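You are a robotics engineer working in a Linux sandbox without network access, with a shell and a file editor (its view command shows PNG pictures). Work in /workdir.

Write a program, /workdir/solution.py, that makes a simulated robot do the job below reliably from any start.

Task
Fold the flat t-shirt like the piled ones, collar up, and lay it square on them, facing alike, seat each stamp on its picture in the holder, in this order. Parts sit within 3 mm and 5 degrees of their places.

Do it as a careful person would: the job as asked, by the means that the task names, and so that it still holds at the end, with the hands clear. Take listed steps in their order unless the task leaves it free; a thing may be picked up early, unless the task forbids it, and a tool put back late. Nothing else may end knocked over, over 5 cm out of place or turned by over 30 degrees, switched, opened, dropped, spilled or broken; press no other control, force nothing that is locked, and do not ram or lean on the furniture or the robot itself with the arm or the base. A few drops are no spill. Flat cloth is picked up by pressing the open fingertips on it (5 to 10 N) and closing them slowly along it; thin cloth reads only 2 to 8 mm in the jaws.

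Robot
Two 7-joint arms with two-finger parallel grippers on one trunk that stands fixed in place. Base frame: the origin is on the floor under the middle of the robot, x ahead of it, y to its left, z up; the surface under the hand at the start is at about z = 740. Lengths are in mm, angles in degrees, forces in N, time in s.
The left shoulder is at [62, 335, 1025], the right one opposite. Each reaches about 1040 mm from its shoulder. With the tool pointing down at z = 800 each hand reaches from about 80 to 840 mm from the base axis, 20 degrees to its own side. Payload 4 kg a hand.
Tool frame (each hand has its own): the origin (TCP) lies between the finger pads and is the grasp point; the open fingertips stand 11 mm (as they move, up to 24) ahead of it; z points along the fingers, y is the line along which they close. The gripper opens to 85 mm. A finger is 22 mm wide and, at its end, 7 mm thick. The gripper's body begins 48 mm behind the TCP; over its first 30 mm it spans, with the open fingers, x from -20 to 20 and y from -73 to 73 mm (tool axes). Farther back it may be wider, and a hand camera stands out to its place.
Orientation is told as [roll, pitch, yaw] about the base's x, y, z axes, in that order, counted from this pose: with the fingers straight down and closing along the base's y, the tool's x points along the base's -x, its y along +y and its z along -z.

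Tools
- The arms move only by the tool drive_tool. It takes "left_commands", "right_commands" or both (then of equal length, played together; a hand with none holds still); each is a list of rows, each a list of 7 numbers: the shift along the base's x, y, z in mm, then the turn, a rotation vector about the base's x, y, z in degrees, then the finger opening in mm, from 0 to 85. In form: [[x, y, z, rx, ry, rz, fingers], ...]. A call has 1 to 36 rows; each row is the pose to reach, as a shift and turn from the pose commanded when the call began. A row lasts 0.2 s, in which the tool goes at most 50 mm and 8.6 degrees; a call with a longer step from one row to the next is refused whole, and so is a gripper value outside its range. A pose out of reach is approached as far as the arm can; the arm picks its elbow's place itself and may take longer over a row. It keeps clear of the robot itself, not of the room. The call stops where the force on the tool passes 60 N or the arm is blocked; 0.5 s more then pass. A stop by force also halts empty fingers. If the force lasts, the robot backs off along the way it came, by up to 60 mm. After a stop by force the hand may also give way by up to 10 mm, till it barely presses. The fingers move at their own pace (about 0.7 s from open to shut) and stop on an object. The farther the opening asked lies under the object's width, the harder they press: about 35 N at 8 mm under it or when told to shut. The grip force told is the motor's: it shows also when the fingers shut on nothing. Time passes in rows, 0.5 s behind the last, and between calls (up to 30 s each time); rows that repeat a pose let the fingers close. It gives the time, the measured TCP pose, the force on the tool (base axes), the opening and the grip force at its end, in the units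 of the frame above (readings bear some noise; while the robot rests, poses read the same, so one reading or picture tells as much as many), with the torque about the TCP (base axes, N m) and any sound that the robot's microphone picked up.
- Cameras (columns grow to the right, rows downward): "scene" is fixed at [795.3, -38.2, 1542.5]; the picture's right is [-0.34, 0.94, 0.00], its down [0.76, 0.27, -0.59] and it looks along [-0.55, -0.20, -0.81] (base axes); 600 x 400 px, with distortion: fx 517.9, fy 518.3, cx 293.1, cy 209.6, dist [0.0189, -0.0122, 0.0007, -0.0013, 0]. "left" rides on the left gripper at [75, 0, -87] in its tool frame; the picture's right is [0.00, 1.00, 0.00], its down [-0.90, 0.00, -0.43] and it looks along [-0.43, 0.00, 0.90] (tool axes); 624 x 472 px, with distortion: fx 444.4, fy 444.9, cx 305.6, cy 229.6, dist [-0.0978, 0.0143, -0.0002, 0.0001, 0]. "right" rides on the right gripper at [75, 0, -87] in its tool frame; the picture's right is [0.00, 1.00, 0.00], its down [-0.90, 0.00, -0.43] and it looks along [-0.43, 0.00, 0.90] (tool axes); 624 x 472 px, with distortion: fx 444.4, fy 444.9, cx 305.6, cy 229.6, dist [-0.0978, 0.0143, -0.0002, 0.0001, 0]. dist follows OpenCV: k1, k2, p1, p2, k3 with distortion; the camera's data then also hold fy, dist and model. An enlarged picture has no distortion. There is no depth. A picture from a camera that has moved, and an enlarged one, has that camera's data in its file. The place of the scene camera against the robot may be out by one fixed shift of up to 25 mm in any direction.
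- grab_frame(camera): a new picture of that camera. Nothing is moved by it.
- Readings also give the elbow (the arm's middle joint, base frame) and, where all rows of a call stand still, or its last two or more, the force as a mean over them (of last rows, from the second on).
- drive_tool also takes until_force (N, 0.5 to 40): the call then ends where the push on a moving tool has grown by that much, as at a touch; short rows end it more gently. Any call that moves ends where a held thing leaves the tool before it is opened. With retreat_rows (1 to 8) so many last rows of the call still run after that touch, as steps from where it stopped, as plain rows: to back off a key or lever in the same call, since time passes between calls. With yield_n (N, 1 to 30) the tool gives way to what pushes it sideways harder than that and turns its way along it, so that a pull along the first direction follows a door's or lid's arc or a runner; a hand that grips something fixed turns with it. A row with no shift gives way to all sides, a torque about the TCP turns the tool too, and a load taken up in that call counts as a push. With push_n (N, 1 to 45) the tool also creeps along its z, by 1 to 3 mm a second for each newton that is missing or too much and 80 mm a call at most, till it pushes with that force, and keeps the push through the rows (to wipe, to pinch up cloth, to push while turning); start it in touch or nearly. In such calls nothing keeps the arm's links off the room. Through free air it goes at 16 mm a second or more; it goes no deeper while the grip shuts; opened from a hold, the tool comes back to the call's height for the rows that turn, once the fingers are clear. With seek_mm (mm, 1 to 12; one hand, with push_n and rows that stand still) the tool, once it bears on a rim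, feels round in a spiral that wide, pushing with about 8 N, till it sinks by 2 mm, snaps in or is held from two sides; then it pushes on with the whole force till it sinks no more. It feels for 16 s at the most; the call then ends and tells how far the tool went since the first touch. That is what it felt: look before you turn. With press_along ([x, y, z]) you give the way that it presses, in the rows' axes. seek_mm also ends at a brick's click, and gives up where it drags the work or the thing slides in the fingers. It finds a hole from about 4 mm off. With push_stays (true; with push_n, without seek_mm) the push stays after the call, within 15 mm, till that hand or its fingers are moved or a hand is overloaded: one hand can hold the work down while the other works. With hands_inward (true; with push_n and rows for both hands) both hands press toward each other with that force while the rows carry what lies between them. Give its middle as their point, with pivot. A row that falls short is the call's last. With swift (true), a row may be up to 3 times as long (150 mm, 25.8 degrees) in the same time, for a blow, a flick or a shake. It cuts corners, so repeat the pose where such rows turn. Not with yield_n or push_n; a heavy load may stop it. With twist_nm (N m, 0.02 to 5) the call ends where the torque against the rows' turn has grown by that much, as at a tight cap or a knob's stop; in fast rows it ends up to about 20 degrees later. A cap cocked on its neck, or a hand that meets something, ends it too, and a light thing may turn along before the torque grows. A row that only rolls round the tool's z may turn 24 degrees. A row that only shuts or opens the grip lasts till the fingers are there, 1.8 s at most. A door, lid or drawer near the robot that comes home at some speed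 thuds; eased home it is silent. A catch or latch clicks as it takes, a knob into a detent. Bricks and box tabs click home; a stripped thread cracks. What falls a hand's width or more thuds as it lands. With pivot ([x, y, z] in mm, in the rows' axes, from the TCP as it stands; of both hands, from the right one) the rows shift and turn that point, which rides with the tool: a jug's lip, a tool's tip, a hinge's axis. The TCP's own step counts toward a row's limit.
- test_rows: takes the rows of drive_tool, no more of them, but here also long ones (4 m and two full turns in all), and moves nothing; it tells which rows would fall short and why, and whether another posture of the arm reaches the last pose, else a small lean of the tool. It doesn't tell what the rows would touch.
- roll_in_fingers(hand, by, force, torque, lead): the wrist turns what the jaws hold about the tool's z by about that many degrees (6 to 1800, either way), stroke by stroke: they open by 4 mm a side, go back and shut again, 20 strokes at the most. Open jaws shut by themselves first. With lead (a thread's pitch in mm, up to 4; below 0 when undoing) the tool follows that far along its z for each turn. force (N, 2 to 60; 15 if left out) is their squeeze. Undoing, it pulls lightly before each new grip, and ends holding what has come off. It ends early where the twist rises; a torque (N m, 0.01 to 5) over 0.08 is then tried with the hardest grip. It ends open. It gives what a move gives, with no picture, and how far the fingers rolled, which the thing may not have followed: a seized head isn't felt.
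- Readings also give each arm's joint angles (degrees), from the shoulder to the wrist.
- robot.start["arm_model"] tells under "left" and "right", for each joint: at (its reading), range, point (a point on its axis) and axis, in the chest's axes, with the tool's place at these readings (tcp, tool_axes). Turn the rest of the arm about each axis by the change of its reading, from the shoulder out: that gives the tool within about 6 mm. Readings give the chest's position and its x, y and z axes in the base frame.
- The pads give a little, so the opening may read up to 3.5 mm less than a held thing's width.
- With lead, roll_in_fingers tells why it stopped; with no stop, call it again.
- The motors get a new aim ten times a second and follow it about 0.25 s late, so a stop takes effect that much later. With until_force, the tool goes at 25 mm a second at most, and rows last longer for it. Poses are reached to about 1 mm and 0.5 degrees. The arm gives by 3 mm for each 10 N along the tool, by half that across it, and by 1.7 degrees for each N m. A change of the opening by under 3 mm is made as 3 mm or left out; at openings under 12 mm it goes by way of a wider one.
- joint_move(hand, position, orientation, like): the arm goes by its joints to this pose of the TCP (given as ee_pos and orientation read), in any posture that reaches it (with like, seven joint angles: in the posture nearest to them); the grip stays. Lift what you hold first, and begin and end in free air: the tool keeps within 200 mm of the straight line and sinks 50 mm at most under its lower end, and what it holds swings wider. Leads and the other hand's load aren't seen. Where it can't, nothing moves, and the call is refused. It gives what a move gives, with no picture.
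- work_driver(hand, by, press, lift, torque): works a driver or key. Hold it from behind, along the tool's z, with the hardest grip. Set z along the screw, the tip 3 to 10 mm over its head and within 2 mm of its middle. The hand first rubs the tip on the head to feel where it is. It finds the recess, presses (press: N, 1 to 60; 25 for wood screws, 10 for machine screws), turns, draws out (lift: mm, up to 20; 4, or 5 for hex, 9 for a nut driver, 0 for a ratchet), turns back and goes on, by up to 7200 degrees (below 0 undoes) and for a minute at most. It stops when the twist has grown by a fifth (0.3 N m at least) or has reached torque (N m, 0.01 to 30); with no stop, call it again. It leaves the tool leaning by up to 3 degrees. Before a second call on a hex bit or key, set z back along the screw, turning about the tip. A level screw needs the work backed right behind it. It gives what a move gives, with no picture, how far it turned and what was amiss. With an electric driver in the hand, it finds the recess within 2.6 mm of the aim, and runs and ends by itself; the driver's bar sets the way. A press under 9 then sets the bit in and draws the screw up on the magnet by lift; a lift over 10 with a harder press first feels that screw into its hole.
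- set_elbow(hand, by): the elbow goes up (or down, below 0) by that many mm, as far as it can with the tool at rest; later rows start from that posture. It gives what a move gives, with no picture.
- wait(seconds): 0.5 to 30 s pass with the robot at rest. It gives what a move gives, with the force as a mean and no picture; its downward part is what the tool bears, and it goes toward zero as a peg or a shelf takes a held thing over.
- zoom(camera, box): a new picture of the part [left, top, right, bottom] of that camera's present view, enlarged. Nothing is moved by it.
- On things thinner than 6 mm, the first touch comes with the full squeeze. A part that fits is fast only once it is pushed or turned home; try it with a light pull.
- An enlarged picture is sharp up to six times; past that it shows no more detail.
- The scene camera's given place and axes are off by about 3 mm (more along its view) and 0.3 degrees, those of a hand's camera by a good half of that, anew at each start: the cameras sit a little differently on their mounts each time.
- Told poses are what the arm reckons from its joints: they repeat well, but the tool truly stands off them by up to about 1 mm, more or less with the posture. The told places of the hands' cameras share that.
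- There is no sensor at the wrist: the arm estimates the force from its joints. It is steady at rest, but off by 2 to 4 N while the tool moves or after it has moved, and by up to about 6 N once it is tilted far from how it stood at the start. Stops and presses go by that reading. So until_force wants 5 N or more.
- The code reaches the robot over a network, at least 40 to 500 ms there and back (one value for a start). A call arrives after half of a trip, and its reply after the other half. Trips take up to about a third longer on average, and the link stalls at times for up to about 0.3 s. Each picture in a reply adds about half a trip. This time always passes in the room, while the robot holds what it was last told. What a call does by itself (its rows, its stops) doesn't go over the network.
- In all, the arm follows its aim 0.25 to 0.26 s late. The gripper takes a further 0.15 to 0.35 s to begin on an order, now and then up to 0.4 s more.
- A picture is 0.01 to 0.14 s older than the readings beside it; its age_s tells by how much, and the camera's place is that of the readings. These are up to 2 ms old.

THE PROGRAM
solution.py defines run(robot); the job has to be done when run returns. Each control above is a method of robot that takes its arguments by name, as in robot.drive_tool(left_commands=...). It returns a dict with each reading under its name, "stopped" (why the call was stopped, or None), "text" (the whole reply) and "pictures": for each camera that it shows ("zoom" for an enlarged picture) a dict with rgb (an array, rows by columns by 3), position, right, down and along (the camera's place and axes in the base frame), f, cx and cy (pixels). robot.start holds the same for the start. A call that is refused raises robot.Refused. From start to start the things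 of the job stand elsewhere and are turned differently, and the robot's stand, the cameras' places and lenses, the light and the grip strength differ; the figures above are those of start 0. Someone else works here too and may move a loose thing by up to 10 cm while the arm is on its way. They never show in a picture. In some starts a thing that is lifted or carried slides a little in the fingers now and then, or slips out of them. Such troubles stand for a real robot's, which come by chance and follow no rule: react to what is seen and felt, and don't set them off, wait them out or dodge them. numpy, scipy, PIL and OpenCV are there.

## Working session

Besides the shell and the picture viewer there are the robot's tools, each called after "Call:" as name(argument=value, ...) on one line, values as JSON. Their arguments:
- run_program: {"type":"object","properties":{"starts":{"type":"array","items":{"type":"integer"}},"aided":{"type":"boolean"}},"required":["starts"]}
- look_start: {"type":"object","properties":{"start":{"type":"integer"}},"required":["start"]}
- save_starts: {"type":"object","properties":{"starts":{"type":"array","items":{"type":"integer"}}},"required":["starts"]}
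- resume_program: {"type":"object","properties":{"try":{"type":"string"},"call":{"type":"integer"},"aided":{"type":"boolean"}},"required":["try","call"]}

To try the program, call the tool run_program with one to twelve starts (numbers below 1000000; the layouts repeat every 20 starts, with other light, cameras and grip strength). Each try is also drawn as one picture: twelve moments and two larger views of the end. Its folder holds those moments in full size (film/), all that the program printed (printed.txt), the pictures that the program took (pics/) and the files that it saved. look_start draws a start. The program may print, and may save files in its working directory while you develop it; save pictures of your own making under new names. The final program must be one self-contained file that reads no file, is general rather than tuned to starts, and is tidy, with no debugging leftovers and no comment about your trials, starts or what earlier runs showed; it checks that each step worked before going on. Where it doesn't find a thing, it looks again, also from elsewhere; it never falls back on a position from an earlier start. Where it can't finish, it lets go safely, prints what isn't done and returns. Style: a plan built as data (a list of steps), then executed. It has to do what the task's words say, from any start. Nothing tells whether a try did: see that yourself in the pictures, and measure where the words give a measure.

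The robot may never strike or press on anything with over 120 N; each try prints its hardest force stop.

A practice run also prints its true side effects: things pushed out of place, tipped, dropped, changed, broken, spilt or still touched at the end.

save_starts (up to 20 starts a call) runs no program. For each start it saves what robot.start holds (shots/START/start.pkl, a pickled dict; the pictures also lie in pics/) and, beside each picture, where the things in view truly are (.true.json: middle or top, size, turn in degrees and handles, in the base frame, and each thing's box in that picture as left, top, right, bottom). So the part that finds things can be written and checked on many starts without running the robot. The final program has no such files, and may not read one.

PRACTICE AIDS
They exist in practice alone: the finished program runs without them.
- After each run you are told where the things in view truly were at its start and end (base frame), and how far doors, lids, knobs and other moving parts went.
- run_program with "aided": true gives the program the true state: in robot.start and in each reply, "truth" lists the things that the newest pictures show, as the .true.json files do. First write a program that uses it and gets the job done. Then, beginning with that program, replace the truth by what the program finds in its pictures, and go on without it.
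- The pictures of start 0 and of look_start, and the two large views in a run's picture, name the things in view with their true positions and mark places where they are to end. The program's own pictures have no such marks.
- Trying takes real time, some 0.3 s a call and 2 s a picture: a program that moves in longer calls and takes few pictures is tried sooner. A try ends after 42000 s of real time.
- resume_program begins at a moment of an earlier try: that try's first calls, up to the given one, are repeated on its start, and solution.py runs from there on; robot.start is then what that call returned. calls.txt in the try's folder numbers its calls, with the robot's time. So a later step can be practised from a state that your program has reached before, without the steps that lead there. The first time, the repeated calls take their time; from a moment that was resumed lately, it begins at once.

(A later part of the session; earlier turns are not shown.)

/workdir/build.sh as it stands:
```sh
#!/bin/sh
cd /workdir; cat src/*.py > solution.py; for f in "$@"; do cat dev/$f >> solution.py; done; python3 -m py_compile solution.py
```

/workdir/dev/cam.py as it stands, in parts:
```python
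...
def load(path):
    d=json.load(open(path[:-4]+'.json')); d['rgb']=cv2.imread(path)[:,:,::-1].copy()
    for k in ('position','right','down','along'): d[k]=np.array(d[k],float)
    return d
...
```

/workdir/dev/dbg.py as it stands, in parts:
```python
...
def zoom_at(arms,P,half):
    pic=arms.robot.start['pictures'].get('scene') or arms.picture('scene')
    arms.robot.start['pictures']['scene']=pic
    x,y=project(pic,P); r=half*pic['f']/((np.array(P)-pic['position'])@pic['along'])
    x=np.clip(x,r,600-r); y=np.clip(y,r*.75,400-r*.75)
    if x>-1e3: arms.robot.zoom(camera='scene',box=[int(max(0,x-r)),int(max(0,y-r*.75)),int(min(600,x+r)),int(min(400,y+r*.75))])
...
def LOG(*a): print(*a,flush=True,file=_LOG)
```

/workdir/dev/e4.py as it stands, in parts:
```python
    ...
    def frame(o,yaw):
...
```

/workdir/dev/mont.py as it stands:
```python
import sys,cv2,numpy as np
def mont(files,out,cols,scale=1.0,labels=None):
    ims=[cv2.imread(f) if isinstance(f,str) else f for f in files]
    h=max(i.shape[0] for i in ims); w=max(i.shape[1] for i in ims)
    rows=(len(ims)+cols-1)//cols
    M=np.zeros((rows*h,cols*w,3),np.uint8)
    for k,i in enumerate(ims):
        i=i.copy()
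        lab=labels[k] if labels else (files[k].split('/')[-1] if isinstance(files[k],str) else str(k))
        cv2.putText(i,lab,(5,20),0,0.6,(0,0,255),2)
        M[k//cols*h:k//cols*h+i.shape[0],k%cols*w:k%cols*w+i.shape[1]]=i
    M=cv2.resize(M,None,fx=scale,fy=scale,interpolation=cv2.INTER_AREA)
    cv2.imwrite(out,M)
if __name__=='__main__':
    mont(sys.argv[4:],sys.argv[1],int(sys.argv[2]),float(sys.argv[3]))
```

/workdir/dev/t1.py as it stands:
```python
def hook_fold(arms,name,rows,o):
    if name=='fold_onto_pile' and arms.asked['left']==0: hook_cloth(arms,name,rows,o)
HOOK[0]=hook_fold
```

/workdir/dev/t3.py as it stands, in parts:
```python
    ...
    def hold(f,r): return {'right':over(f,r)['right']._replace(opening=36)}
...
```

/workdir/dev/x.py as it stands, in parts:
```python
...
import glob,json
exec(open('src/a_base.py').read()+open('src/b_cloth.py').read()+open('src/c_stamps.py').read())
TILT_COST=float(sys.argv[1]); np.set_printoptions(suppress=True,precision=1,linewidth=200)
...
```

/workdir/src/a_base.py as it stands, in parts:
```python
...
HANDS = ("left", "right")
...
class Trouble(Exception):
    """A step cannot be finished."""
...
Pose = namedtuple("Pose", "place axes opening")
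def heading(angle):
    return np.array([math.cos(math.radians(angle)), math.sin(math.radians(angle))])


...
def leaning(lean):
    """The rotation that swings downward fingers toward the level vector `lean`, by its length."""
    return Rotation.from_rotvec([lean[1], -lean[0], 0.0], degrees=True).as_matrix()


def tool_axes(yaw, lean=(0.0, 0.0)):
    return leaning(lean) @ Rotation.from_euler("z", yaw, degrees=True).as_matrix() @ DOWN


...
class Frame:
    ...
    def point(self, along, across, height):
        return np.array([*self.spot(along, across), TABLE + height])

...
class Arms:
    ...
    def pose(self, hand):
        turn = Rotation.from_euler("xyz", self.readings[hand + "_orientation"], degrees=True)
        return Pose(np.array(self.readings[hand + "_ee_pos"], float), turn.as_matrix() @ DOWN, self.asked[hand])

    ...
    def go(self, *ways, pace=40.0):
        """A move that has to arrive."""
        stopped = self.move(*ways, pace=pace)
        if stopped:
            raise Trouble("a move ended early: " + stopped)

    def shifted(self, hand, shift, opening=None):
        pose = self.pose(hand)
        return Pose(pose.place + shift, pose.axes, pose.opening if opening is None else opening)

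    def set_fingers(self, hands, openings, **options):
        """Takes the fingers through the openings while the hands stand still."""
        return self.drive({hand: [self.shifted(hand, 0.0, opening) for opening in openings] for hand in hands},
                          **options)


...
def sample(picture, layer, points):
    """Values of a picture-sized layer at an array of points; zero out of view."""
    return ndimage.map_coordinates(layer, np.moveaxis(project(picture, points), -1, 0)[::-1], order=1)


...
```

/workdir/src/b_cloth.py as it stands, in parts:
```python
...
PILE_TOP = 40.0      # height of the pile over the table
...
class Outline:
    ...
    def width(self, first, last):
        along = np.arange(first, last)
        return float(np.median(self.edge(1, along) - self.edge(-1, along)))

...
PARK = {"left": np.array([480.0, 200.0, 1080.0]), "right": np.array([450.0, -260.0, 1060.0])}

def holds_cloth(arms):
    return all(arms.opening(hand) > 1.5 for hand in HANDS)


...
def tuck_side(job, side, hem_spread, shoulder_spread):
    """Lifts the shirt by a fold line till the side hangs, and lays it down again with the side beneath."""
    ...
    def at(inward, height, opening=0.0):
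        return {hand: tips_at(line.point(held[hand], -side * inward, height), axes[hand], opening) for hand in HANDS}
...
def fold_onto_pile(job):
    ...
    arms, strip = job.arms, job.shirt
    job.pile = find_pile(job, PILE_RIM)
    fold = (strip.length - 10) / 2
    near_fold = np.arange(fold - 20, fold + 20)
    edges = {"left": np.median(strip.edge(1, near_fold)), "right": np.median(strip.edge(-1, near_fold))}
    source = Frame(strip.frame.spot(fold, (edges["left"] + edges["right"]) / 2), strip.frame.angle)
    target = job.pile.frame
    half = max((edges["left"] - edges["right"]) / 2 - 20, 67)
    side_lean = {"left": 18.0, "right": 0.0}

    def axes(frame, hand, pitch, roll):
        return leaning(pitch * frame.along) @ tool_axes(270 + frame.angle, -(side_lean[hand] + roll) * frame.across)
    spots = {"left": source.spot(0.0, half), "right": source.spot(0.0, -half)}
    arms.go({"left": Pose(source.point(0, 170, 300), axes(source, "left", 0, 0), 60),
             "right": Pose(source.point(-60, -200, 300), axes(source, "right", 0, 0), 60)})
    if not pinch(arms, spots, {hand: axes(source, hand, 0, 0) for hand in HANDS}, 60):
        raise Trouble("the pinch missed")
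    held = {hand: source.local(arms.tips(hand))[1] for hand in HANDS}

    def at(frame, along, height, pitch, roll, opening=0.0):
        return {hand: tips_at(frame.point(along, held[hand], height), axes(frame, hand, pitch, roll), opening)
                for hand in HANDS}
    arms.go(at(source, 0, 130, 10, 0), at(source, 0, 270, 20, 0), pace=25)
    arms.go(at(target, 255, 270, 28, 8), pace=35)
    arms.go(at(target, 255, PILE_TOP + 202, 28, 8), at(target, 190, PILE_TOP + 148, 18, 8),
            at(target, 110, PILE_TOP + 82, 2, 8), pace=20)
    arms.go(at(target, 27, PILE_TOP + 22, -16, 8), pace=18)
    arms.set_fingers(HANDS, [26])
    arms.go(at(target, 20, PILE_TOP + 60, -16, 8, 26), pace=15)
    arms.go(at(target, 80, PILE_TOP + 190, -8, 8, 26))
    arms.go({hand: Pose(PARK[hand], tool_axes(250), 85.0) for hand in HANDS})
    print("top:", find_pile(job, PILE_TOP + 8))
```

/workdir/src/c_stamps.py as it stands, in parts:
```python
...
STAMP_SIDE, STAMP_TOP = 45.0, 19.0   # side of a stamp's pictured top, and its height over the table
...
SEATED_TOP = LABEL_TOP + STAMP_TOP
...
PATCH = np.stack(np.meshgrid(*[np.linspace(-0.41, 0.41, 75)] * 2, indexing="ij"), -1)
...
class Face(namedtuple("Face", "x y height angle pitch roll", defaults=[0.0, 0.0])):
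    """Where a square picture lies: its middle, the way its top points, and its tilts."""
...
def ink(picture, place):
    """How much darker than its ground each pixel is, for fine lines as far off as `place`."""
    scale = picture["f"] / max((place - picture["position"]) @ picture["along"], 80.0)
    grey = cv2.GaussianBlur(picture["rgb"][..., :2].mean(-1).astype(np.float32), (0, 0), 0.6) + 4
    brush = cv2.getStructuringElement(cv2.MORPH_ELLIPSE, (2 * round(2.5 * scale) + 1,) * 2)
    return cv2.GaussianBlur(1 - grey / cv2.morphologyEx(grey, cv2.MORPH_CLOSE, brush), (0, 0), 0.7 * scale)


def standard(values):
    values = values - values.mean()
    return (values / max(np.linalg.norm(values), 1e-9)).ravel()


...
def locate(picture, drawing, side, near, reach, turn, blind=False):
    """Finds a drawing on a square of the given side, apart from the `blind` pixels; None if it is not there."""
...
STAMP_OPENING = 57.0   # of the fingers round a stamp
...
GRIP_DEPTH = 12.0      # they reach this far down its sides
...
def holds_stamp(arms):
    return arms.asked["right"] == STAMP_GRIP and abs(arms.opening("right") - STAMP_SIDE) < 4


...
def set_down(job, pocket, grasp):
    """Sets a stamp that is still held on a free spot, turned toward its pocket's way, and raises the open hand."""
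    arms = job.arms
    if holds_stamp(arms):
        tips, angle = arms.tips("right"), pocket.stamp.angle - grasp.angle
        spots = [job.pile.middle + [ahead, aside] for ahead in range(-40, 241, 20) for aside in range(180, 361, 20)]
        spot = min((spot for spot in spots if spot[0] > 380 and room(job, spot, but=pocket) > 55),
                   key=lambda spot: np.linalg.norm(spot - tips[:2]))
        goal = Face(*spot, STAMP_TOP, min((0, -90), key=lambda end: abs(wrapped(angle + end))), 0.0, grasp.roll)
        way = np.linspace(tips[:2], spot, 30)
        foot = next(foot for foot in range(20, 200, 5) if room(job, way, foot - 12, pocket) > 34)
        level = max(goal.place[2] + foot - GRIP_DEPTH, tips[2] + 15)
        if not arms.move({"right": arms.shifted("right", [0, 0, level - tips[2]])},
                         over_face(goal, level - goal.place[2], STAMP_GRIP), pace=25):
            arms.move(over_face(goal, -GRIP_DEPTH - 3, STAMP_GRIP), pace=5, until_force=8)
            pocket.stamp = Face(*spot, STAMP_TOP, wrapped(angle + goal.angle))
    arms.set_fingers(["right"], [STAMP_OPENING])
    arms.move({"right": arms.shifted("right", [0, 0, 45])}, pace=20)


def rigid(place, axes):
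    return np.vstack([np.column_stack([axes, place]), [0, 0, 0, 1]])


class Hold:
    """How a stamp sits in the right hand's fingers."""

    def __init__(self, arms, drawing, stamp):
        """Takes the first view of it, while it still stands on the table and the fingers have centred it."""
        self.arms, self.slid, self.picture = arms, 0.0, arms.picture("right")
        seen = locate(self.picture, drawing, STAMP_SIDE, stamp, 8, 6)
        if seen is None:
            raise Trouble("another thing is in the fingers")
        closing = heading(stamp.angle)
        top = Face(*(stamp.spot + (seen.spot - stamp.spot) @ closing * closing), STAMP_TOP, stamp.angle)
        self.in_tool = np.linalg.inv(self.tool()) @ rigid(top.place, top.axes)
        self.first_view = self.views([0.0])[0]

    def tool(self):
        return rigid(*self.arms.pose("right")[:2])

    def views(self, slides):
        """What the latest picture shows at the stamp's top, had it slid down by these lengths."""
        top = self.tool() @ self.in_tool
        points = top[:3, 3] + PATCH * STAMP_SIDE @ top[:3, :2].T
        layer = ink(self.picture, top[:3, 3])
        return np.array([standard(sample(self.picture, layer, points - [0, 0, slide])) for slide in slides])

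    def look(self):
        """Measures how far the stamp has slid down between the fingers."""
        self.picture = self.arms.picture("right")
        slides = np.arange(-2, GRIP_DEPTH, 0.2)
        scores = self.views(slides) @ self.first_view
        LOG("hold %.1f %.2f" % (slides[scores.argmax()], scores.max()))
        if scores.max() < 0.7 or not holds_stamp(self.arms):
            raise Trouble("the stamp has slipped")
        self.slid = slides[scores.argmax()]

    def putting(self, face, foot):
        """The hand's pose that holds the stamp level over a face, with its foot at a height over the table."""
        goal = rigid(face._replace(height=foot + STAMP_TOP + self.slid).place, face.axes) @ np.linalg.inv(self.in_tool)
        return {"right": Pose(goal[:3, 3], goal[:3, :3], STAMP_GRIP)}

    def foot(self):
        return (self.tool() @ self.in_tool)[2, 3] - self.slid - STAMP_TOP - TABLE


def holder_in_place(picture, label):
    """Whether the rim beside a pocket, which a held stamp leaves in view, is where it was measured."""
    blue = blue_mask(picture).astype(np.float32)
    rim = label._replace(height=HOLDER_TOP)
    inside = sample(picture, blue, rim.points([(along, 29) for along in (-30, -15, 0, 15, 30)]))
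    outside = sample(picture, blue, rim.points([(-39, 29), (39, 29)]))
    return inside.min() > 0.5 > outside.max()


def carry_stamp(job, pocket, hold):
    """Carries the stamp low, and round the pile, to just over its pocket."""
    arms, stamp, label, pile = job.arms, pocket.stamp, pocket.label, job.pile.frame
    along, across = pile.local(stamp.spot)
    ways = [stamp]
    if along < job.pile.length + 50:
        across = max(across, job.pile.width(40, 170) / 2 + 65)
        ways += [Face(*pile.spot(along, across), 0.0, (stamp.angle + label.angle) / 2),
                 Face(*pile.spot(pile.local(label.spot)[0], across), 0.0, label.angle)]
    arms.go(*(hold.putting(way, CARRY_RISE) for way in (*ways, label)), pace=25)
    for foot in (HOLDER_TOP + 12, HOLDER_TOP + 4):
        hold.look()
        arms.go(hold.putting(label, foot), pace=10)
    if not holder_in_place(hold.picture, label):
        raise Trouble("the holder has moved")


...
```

View /workdir/runs/016_start5/film.png

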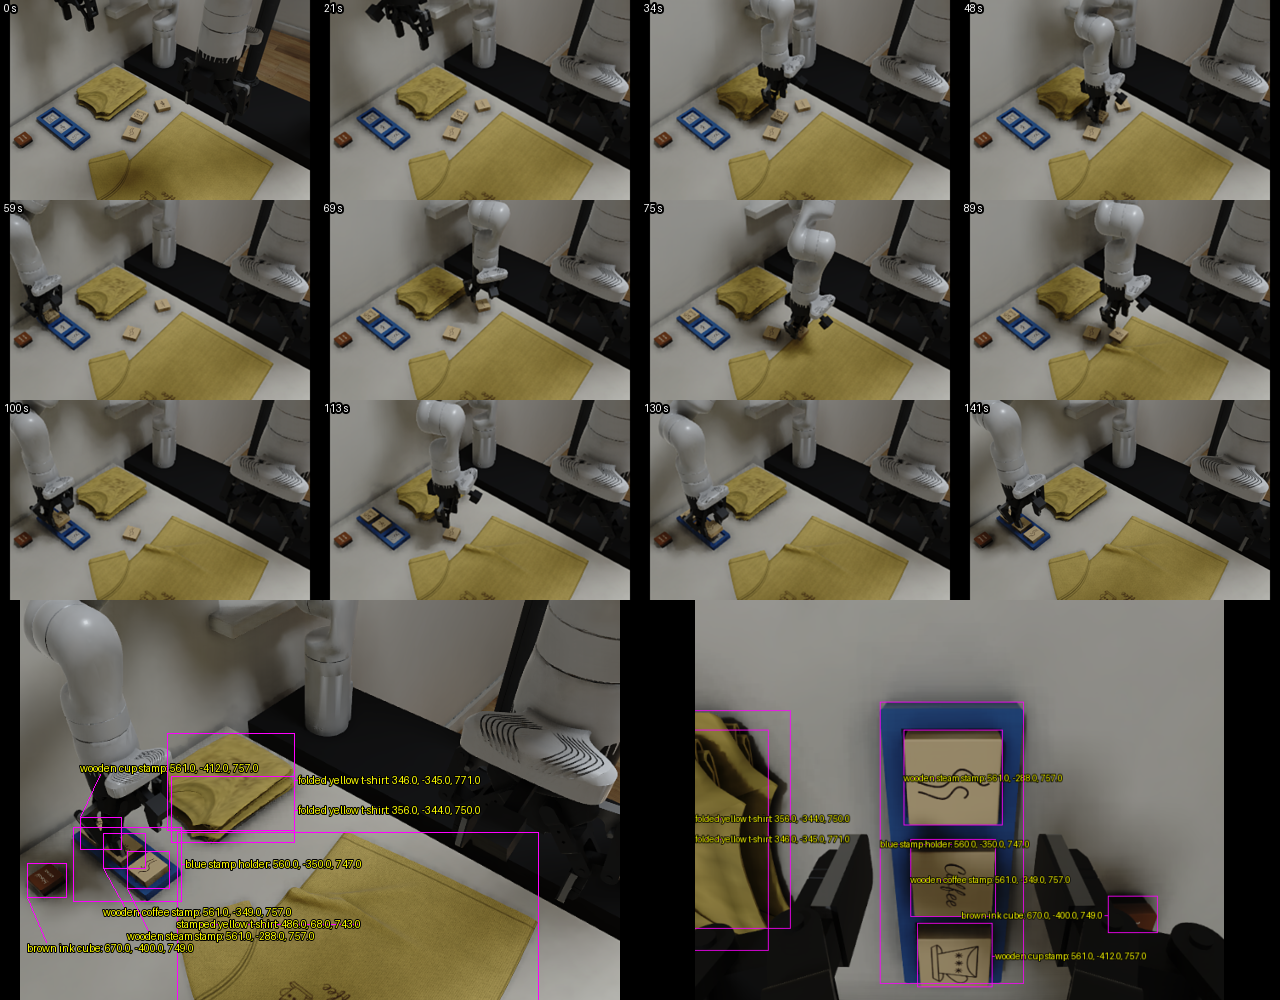

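```bash
cd /workdir && python3 - <<'E'
s=open('src/c_stamps.py').read()
def rep(a,b):
    global s
    assert s.count(a)==1,(a,s.count(a))
    s=s.replace(a,b)
def cut(first,nxt,new):
    global s
    i=s.index(first); j=s.index(nxt,i) if nxt else len(s)
    s=s[:i]+new+s[j:]
cut('class Hold:','    def putting','''class Hold:
    """How a stamp sits in the right hand's fingers."""

    def __init__(self, arms, drawing, stamp):
        """Takes the first view of it, while it still stands on the table and the fingers have centred it."""
        self.arms, self.slid, self.first = arms, 0.0, arms.picture("right")
        seen = locate(self.first, drawing, STAMP_SIDE, stamp, 8, 6)
        if seen is None:
            raise Trouble("another thing is in the fingers")
        closing = heading(stamp.angle)
        self.top = Face(*(stamp.spot + (seen.spot - stamp.spot) @ closing * closing), STAMP_TOP, stamp.angle)
        self.in_tool = np.linalg.inv(self.tool()) @ rigid(self.top.place, self.top.axes)

    def tool(self):
        return rigid(*self.arms.pose("right")[:2])

    def views(self, picture, slides):
        """What a picture shows at the stamp's top, had it slid down by these lengths."""
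        layer = ink({**self.first, "rgb": picture["rgb"]}, self.top.place)
        points = self.top.points(PATCH * STAMP_SIDE)
        return np.array([standard(sample(self.first, layer, points - [0, 0, slide])) for slide in slides])

    def look(self):
        """Measures how far the stamp has slid down between the fingers, and gives the picture."""
        picture = self.arms.picture("right")
        slides = np.arange(-2, GRIP_DEPTH, 0.2)
        scores = self.views(picture, slides) @ self.views(self.first, [0.0])[0]
        LOG("hold %.1f %.2f" % (slides[scores.argmax()], scores.max()))
        if scores.max() < 0.7 or not holds_stamp(self.arms):
            raise Trouble("the stamp has slipped")
        self.slid = slides[scores.argmax()]
        return picture

''')
rep('''        hold.look()
''','''        picture = hold.look()
''')
rep('holder_in_place(hold.picture, label)','holder_in_place(picture, label)')
rep('''    arms.set_fingers(["right"], [STAMP_OPENING])
    pocket.stamp = pocket.label._replace(height=SEATED_TOP)
''','''    arms.go({"right": arms.shifted("right", [0, 0, 2 if stop else 4])})
    arms.set_fingers(["right"], [STAMP_OPENING])
    pocket.stamp = pocket.label._replace(height=SEATED_TOP)
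''')
open('src/c_stamps.py','w').write(s)
E
echo "np.set_printoptions(suppress=True,precision=1,linewidth=200)" >> dev/dbg.py
ls runs; ls runs/010_*/pics runs/010_*/film; cat runs/010_*/printed.txt; cut -c1-170 runs/010_*/dbg.txt | tail -22
```

```text
002_start1
003_start0
004_start14
005_start14
006_start6
007_start6
008_start4
008_start6
009_start14
010_start11
010_start3
010_start4
010_start6
011_start10
011_start16
011_start3
011_start4
011_start5
012_start10
012_start16
012_start4
013_start11
013_start16
013_start19
013_start24
013_start32
013_start47
014_start0
014_start1
014_start14
014_start16
014_start19
014_start7
015_start12
015_start13
015_start15
015_start17
015_start18
015_start2
015_start3
015_start34
015_start39
015_start5
015_start8
015_start9
016_start12
016_start14
016_start15
016_start17
016_start19
016_start3
016_start5
016_start8
runs/010_start11/film:
00_0s.png
01_0s.png
02_7s.png
03_7s.png
04_7s.png
05_12s.png
06_12s.png
07_19s.png
08_19s.png
09_19s.png
10_20s.png
11_20s.png

runs/010_start11/pics:
000_left.json
000_left.png
000_right.json
000_right.png
000_scene.json
000_scene.png
004_right.json
004_right.png
006_right.json
006_right.png
008_right.json
008_right.png
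010_right.json
010_right.png
013_right.json
013_right.png
015_right.json
015_right.png
017_right.json
017_right.png
020_right.json
020_right.png
022_right.json
022_right.png

runs/010_start3/film:
00_0s.png
01_0s.png
02_0s.png
03_0s.png
04_0s.png
05_0s.png
06_2s.png
07_2s.png
08_2s.png
09_2s.png
10_2s.png
11_2s.png

runs/010_start3/pics:
000_left.json
000_left.png
000_right.json
000_right.png
000_scene.json
000_scene.png

runs/010_start4/film:
00_0s.png
01_14s.png
02_28s.png
03_40s.png
04_53s.png
05_70s.png
06_75s.png
07_87s.png
08_104s.png
09_120s.png
10_137s.png
11_148s.png

runs/010_start4/pics:
000_left.json
000_left.png
000_right.json
000_right.png
000_scene.json
000_scene.png
004_right.json
004_right.png
006_left.json
006_left.png
009_left.json
009_left.png
026_left.json
026_left.png
043_left.json
043_left.png
045_right.json
045_right.png
053_zoom.json
053_zoom.png
056_zoom.json
056_zoom.png
058_zoom.json
058_zoom.png
061_zoom.json
061_zoom.png
068_right.json
068_right.png
070_right.json
070_right.png
072_right.json
072_right.png
075_right.json
075_right.png
077_right.json
077_right.png
079_right.json
079_right.png
081_right.json
081_right.png
084_right.json
084_right.png
086_right.json
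086_right.png
088_right.json
088_right.png
091_right.json
091_right.png
093_right.json
093_right.png

runs/010_start6/film:
00_0s.png
01_7s.png
02_25s.png
03_31s.png
04_47s.png
05_57s.png
06_69s.png
07_75s.png
08_94s.png
09_103s.png
10_117s.png
11_120s.png

runs/010_start6/pics:
000_left.json
000_left.png
000_right.json
000_right.png
000_scene.json
000_scene.png
004_right.json
004_right.png
006_left.json
006_left.png
008_left.json
008_left.png
024_left.json
024_left.png
041_left.json
041_left.png
043_right.json
043_right.png
051_zoom.json
051_zoom.png
054_zoom.json
054_zoom.png
056_zoom.json
056_zoom.png
059_zoom.json
059_zoom.png
066_right.json
066_right.png
not done: find the shirt and the pile the pile is not to be seen
not done: find the shirt and the pile a move ended early: stopped in row 10 (right hand): the arm was blocked (upper arm on something outside); the commanded pose is now the measured one
pile: 227 x 181 mm at 364, -355, turned 5.8 degrees
shirt: 446 x 515 mm at 483, 141, turned 0.2 degrees
shirt: 443 x 335 mm at 486, 118, turned 0.0 degrees
shirt: 447 x 170 mm at 488, 141, turned -1.3 degrees
not done: fold the shirt in half onto the pile the pile is not to be seen
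pile: 224 x 185 mm at 459, -351, turned 0.5 degrees
shirt: 446 x 515 mm at 584, 140, turned -3.4 degrees
shirt: 443 x 340 mm at 586, 119, turned -3.4 degrees
shirt: 444 x 176 mm at 591, 140, turned -3.5 degrees
top: 237 x 208 mm at 453, -362, turned -3.0 degrees
  #tuck_sid t60 w261 l 775 208 905 F -0 1 -1 op 4.3 | r 387 225 908 F 0 -2 -1 op 4.9 
  #tuck_sid t62 w279 l 773 103 794 F 0 0 -2 op 4.3 | r 384 121 789 F 0 -1 -1 op 4.9 
  #tuck_sid t64 w300 l 771 67 754 F 0 -0 -1 op 4.3 | r 383 85 751 F 1 -1 0 op 4.9 
  #tuck_sid t65 w310 l 771 67 754 F 0 0 -2 op 19.7 | r 382 85 751 F -0 -1 -1 op 20.0 
  #tuck_sid t67 w317 l 771 62 784 F 0 1 -3 op 19.7 | r 381 81 780 F 0 -1 -0 op 20.0 
  #tuck_sid t69 w318 l 771 62 944 F 0 1 -1 op 19.7 | r 382 80 940 F -1 -0 -1 op 20.0 
  #tuck_sid t72 w320 r 515 -320 1048 F -0 -1 -0 op 85.3 
  #find_clo t75 w322 l 543 119 1178 F -0 1 -1 op 85.3 
  #find_clo t76 w323 r 515 -320 1047 F 0 -1 -0 op 85.3 
  #fold_ont t81 w326 l 595 303 1018 F 0 1 -2 op 60.5 | r 514 -56 1016 F 0 -1 -0 op 59.9 
  #pinch t83 w327 l 590 206 778 F 1 1 -0 op 60.5 | r 582 73 775 F 0 -0 -0 op 59.9 
  #pinch t85 w332 l 589 208 748 F 0 1 0 op 60.5 | r 581 73 745 F -1 -1 -1 op 59.9 
  #pinch t94 w445 l 590 205 746 F 0 -1 6 op 5.9 | r 583 74 744 F 0 1 7 op 7.6 
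  #fold_ont t98 w488 l 588 206 1008 F 1 -0 -3 op 5.9 | r 580 73 1004 F 1 -1 -0 op 6.8 
  #fold_ont t103 w534 l 602 -283 1015 F 2 0 -1 op 5.9 | r 601 -416 1011 F 0 -1 -1 op 6.8 
  #fold_ont t107 w587 l 454 -287 866 F 1 1 -2 op 5.7 | r 458 -417 864 F 0 -0 -0 op 6.8 
  #fold_ont t109 w620 l 374 -287 807 F 2 0 -1 op 5.7 | r 374 -418 803 F -1 -0 0 op 6.8 
  #fold_ont t111 w645 l 374 -287 807 F 1 -0 -0 op 25.7 | r 374 -418 803 F -1 -0 1 op 25.7 
  #fold_ont t112 w657 l 365 -287 845 F 1 0 -0 op 25.7 | r 368 -419 841 F -2 -0 -0 op 25.7 
  #fold_ont t114 w658 l 425 -286 975 F 2 -1 -1 op 25.7 | r 427 -417 972 F -1 -1 -1 op 25.7 
  #fold_ont t117 w660 l 481 200 1056 F 0 -1 0 op 85.3 | r 451 -260 1036 F 0 -1 -1 op 85.3 
  #find_clo t120 w662 r 516 -320 1047 F -0 -1 0 op 85.3 
```

```bash
cd /workdir && python3 dev/mont.py dev/m.jpg 3 0.8 runs/010_start6/pics/008_left.png runs/010_start6/pics/024_left.png runs/010_start6/pics/041_left.png runs/010_start6/pics/043_right.png runs/010_start6/pics/051_zoom.png runs/010_start6/pics/054_zoom.png runs/010_start6/pics/056_zoom.png runs/010_start6/pics/059_zoom.png runs/010_start6/pics/066_right.png; cat runs/010_start6/calls.txt | sed -n 36,62p
```

```text
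36 84.8 s drive_tool
37 94.4 s drive_tool
38 98.2 s drive_tool
39 98.4 s zoom
40 102.8 s drive_tool
41 103.0 s zoom
42 106.9 s drive_tool
43 107.1 s zoom
44 109.1 s drive_tool
45 109.2 s zoom
46 110.8 s drive_tool
47 112.1 s drive_tool
48 113.6 s drive_tool
49 116.8 s drive_tool
50 119.7 s drive_tool
51 119.8 s grab_frame
```

View /workdir/dev/m.jpg

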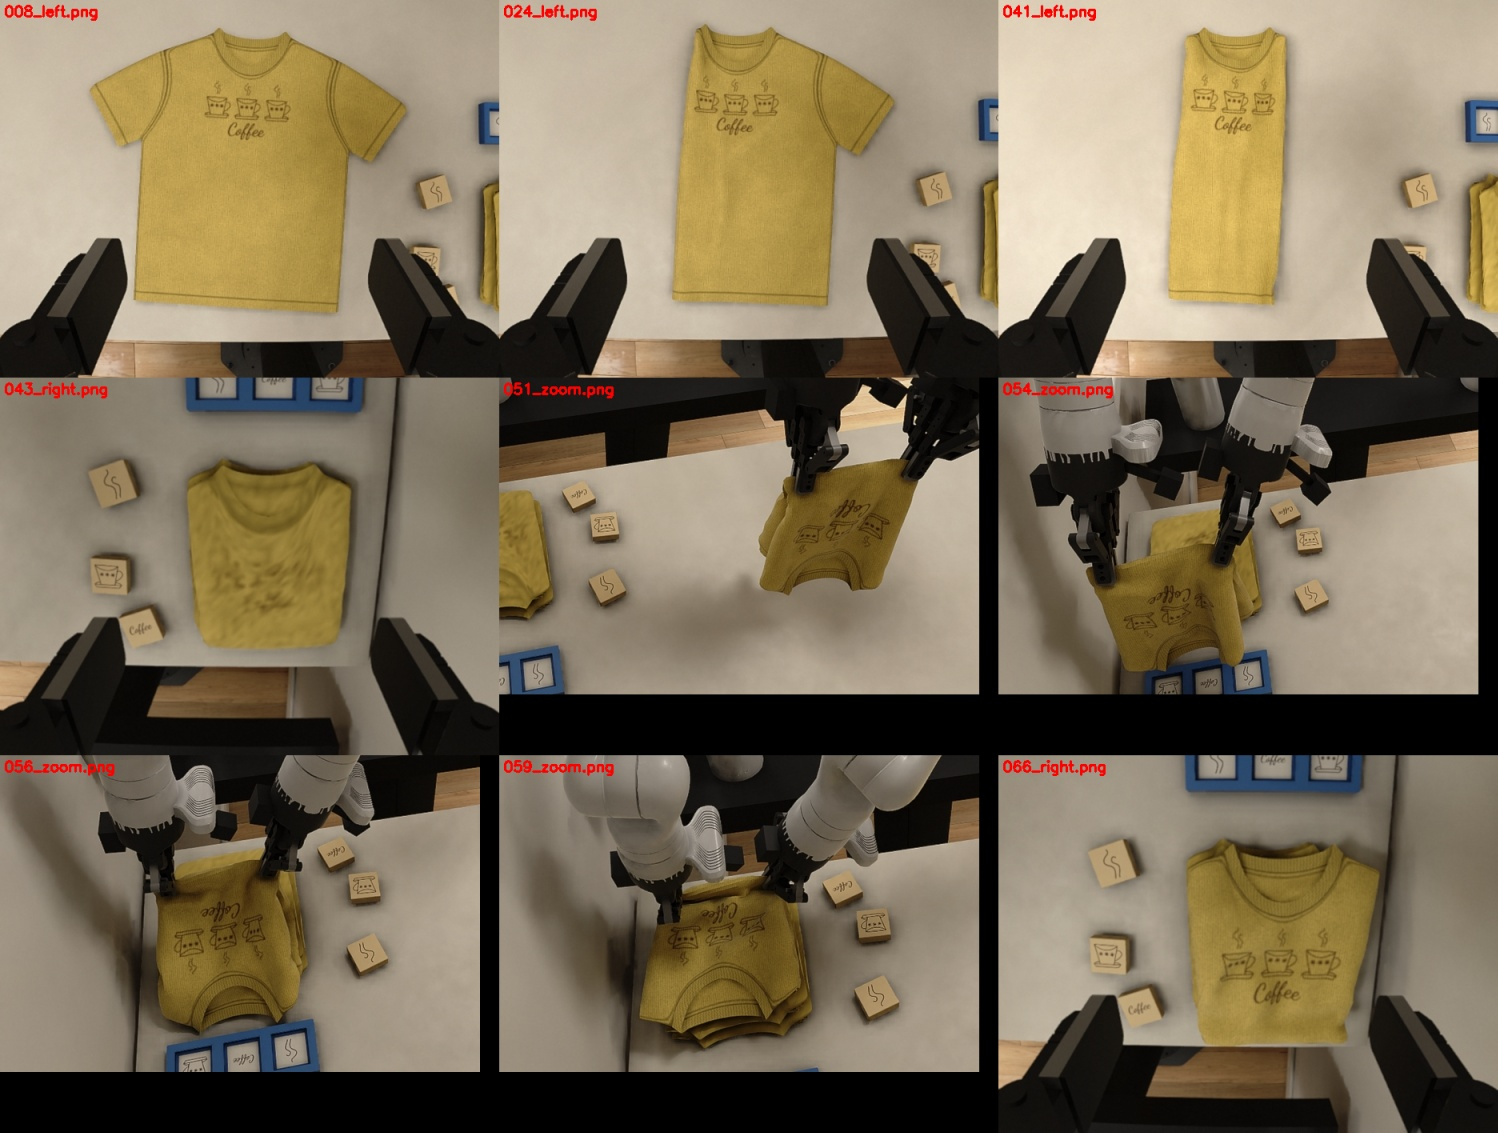

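```bash
cd /workdir && python3 - <<'E'
s=open('src/b_cloth.py').read()
def rep(a,b):
    global s
    assert s.count(a)==1,(a,s.count(a))
    s=s.replace(a,b)
rep('''    side_lean = {"left": 18.0, "right": 0.0}

    def axes(frame, hand, pitch, roll):
        return leaning(pitch * frame.along) @ tool_axes(270 + frame.angle, -(side_lean[hand] + roll) * frame.across)
''','''
    def axes(frame, hand, pitch, roll):
        lean = PINCH_LEAN[hand] + roll * (LAY_LEAN[hand] - PINCH_LEAN[hand])
        return leaning(pitch * frame.along) @ tool_axes(270 + frame.angle, -lean * frame.across)
''')
i=s.index("    arms.go(at(source, 0, 130, 10, 0)"); j=s.index("    arms.go({hand: Pose(PARK[hand], tool_axes(250)")
s=s[:i]+'''    arms.go(at(source, 0, 130, 10, 0.5), at(source, 0, 270, 20, 1), pace=25)
    arms.go(at(target, 260, 270, 28, 1), pace=35)
    arms.go(at(target, 260, PILE_TOP + 202, 28, 1), at(target, 197, PILE_TOP + 148, 18, 1),
            at(target, 118, PILE_TOP + 82, 2, 1), pace=20)
    arms.go(at(target, 36, PILE_TOP + 22, -16, 1), pace=18)
    arms.set_fingers(HANDS, [26])
    arms.go(at(target, 29, PILE_TOP + 60, -16, 1, 26), pace=15)
    arms.go(at(target, 80, PILE_TOP + 190, -8, 1, 26))
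'''+s[j:]
rep('''

def holds_cloth''','''PINCH_LEAN = {"left": 23.0, "right": 5.0}   # of the hands side by side, so that they keep clear of each other
LAY_LEAN = {"left": 29.0, "right": 5.0}


def holds_cloth''')
open('src/b_cloth.py','w').write(s)
E
cat > dev/t5.py <<'E'

import os as _os, re as _re, json as _json
LOG(_os.getcwd(), _os.listdir('.'))
def _variant(job):
    key=tuple(np.round(job.arms.robot.start['pictures']['scene']['position']).astype(int).tolist())
    v=VARIANTS[KEYS[key]]; LOG('variant',KEYS[key],v)
    PINCH_LEAN.update(left=v[0],right=v[2]); LAY_LEAN.update(left=v[1],right=v[3]); job.v=v
def _eval(job):
    r=job.arms.robot.grab_frame(camera='right')
    for t in r.get('truth',[]):
        if 'shirt' in t['name']: LOG('TRUTH',_json.dumps({k:v for k,v in t.items() if k!='box'}))
    zoom_at(job.arms,job.pile.frame.point(115,0,50),170)
    LOG('PILE',*job.pile.frame.origin,job.pile.frame.angle,job.pile.length,job.pile.width(40,170))
PLAN=[("v",_variant,()),("survey",survey,()),("l",lambda job:tuck_side(job,1,*job.v[4:6]),()),("r",lambda job:tuck_side(job,-1,*job.v[6:8]),()),("fold",fold_onto_pile,()),("eval",_eval,())]
E
python3 - <<'E'
import pickle,numpy as np
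V={12:(23,29,5,5,12,15,4,12),14:(23,29,5,5,12,15,4,12),17:(28,34,10,5,12,15,4,5),19:(23,23,5,5,12,22,4,12),
9:(26,32,10,5,14,15,6,8),6:(23,29,5,5,14,15,6,12),3:(20,26,4,4,14,15,6,12),0:(23,23,5,5,14,22,6,12),11:(23,31,8,3,14,15,6,8),7:(20,20,4,4,14,24,6,14)}
K={tuple(np.round(pickle.load(open(f'/workdir/shots/{s}/start.pkl','rb'))['pictures']['scene']['position']).astype(int).tolist()):s for s in range(20)}
assert len(K)==20
open('/workdir/dev/v.py','w').write(f"\nKEYS={K}\nVARIANTS={V}\n")
E
./build.sh dbg.py t1.py v.py t5.py
```

```text
(no output)
```

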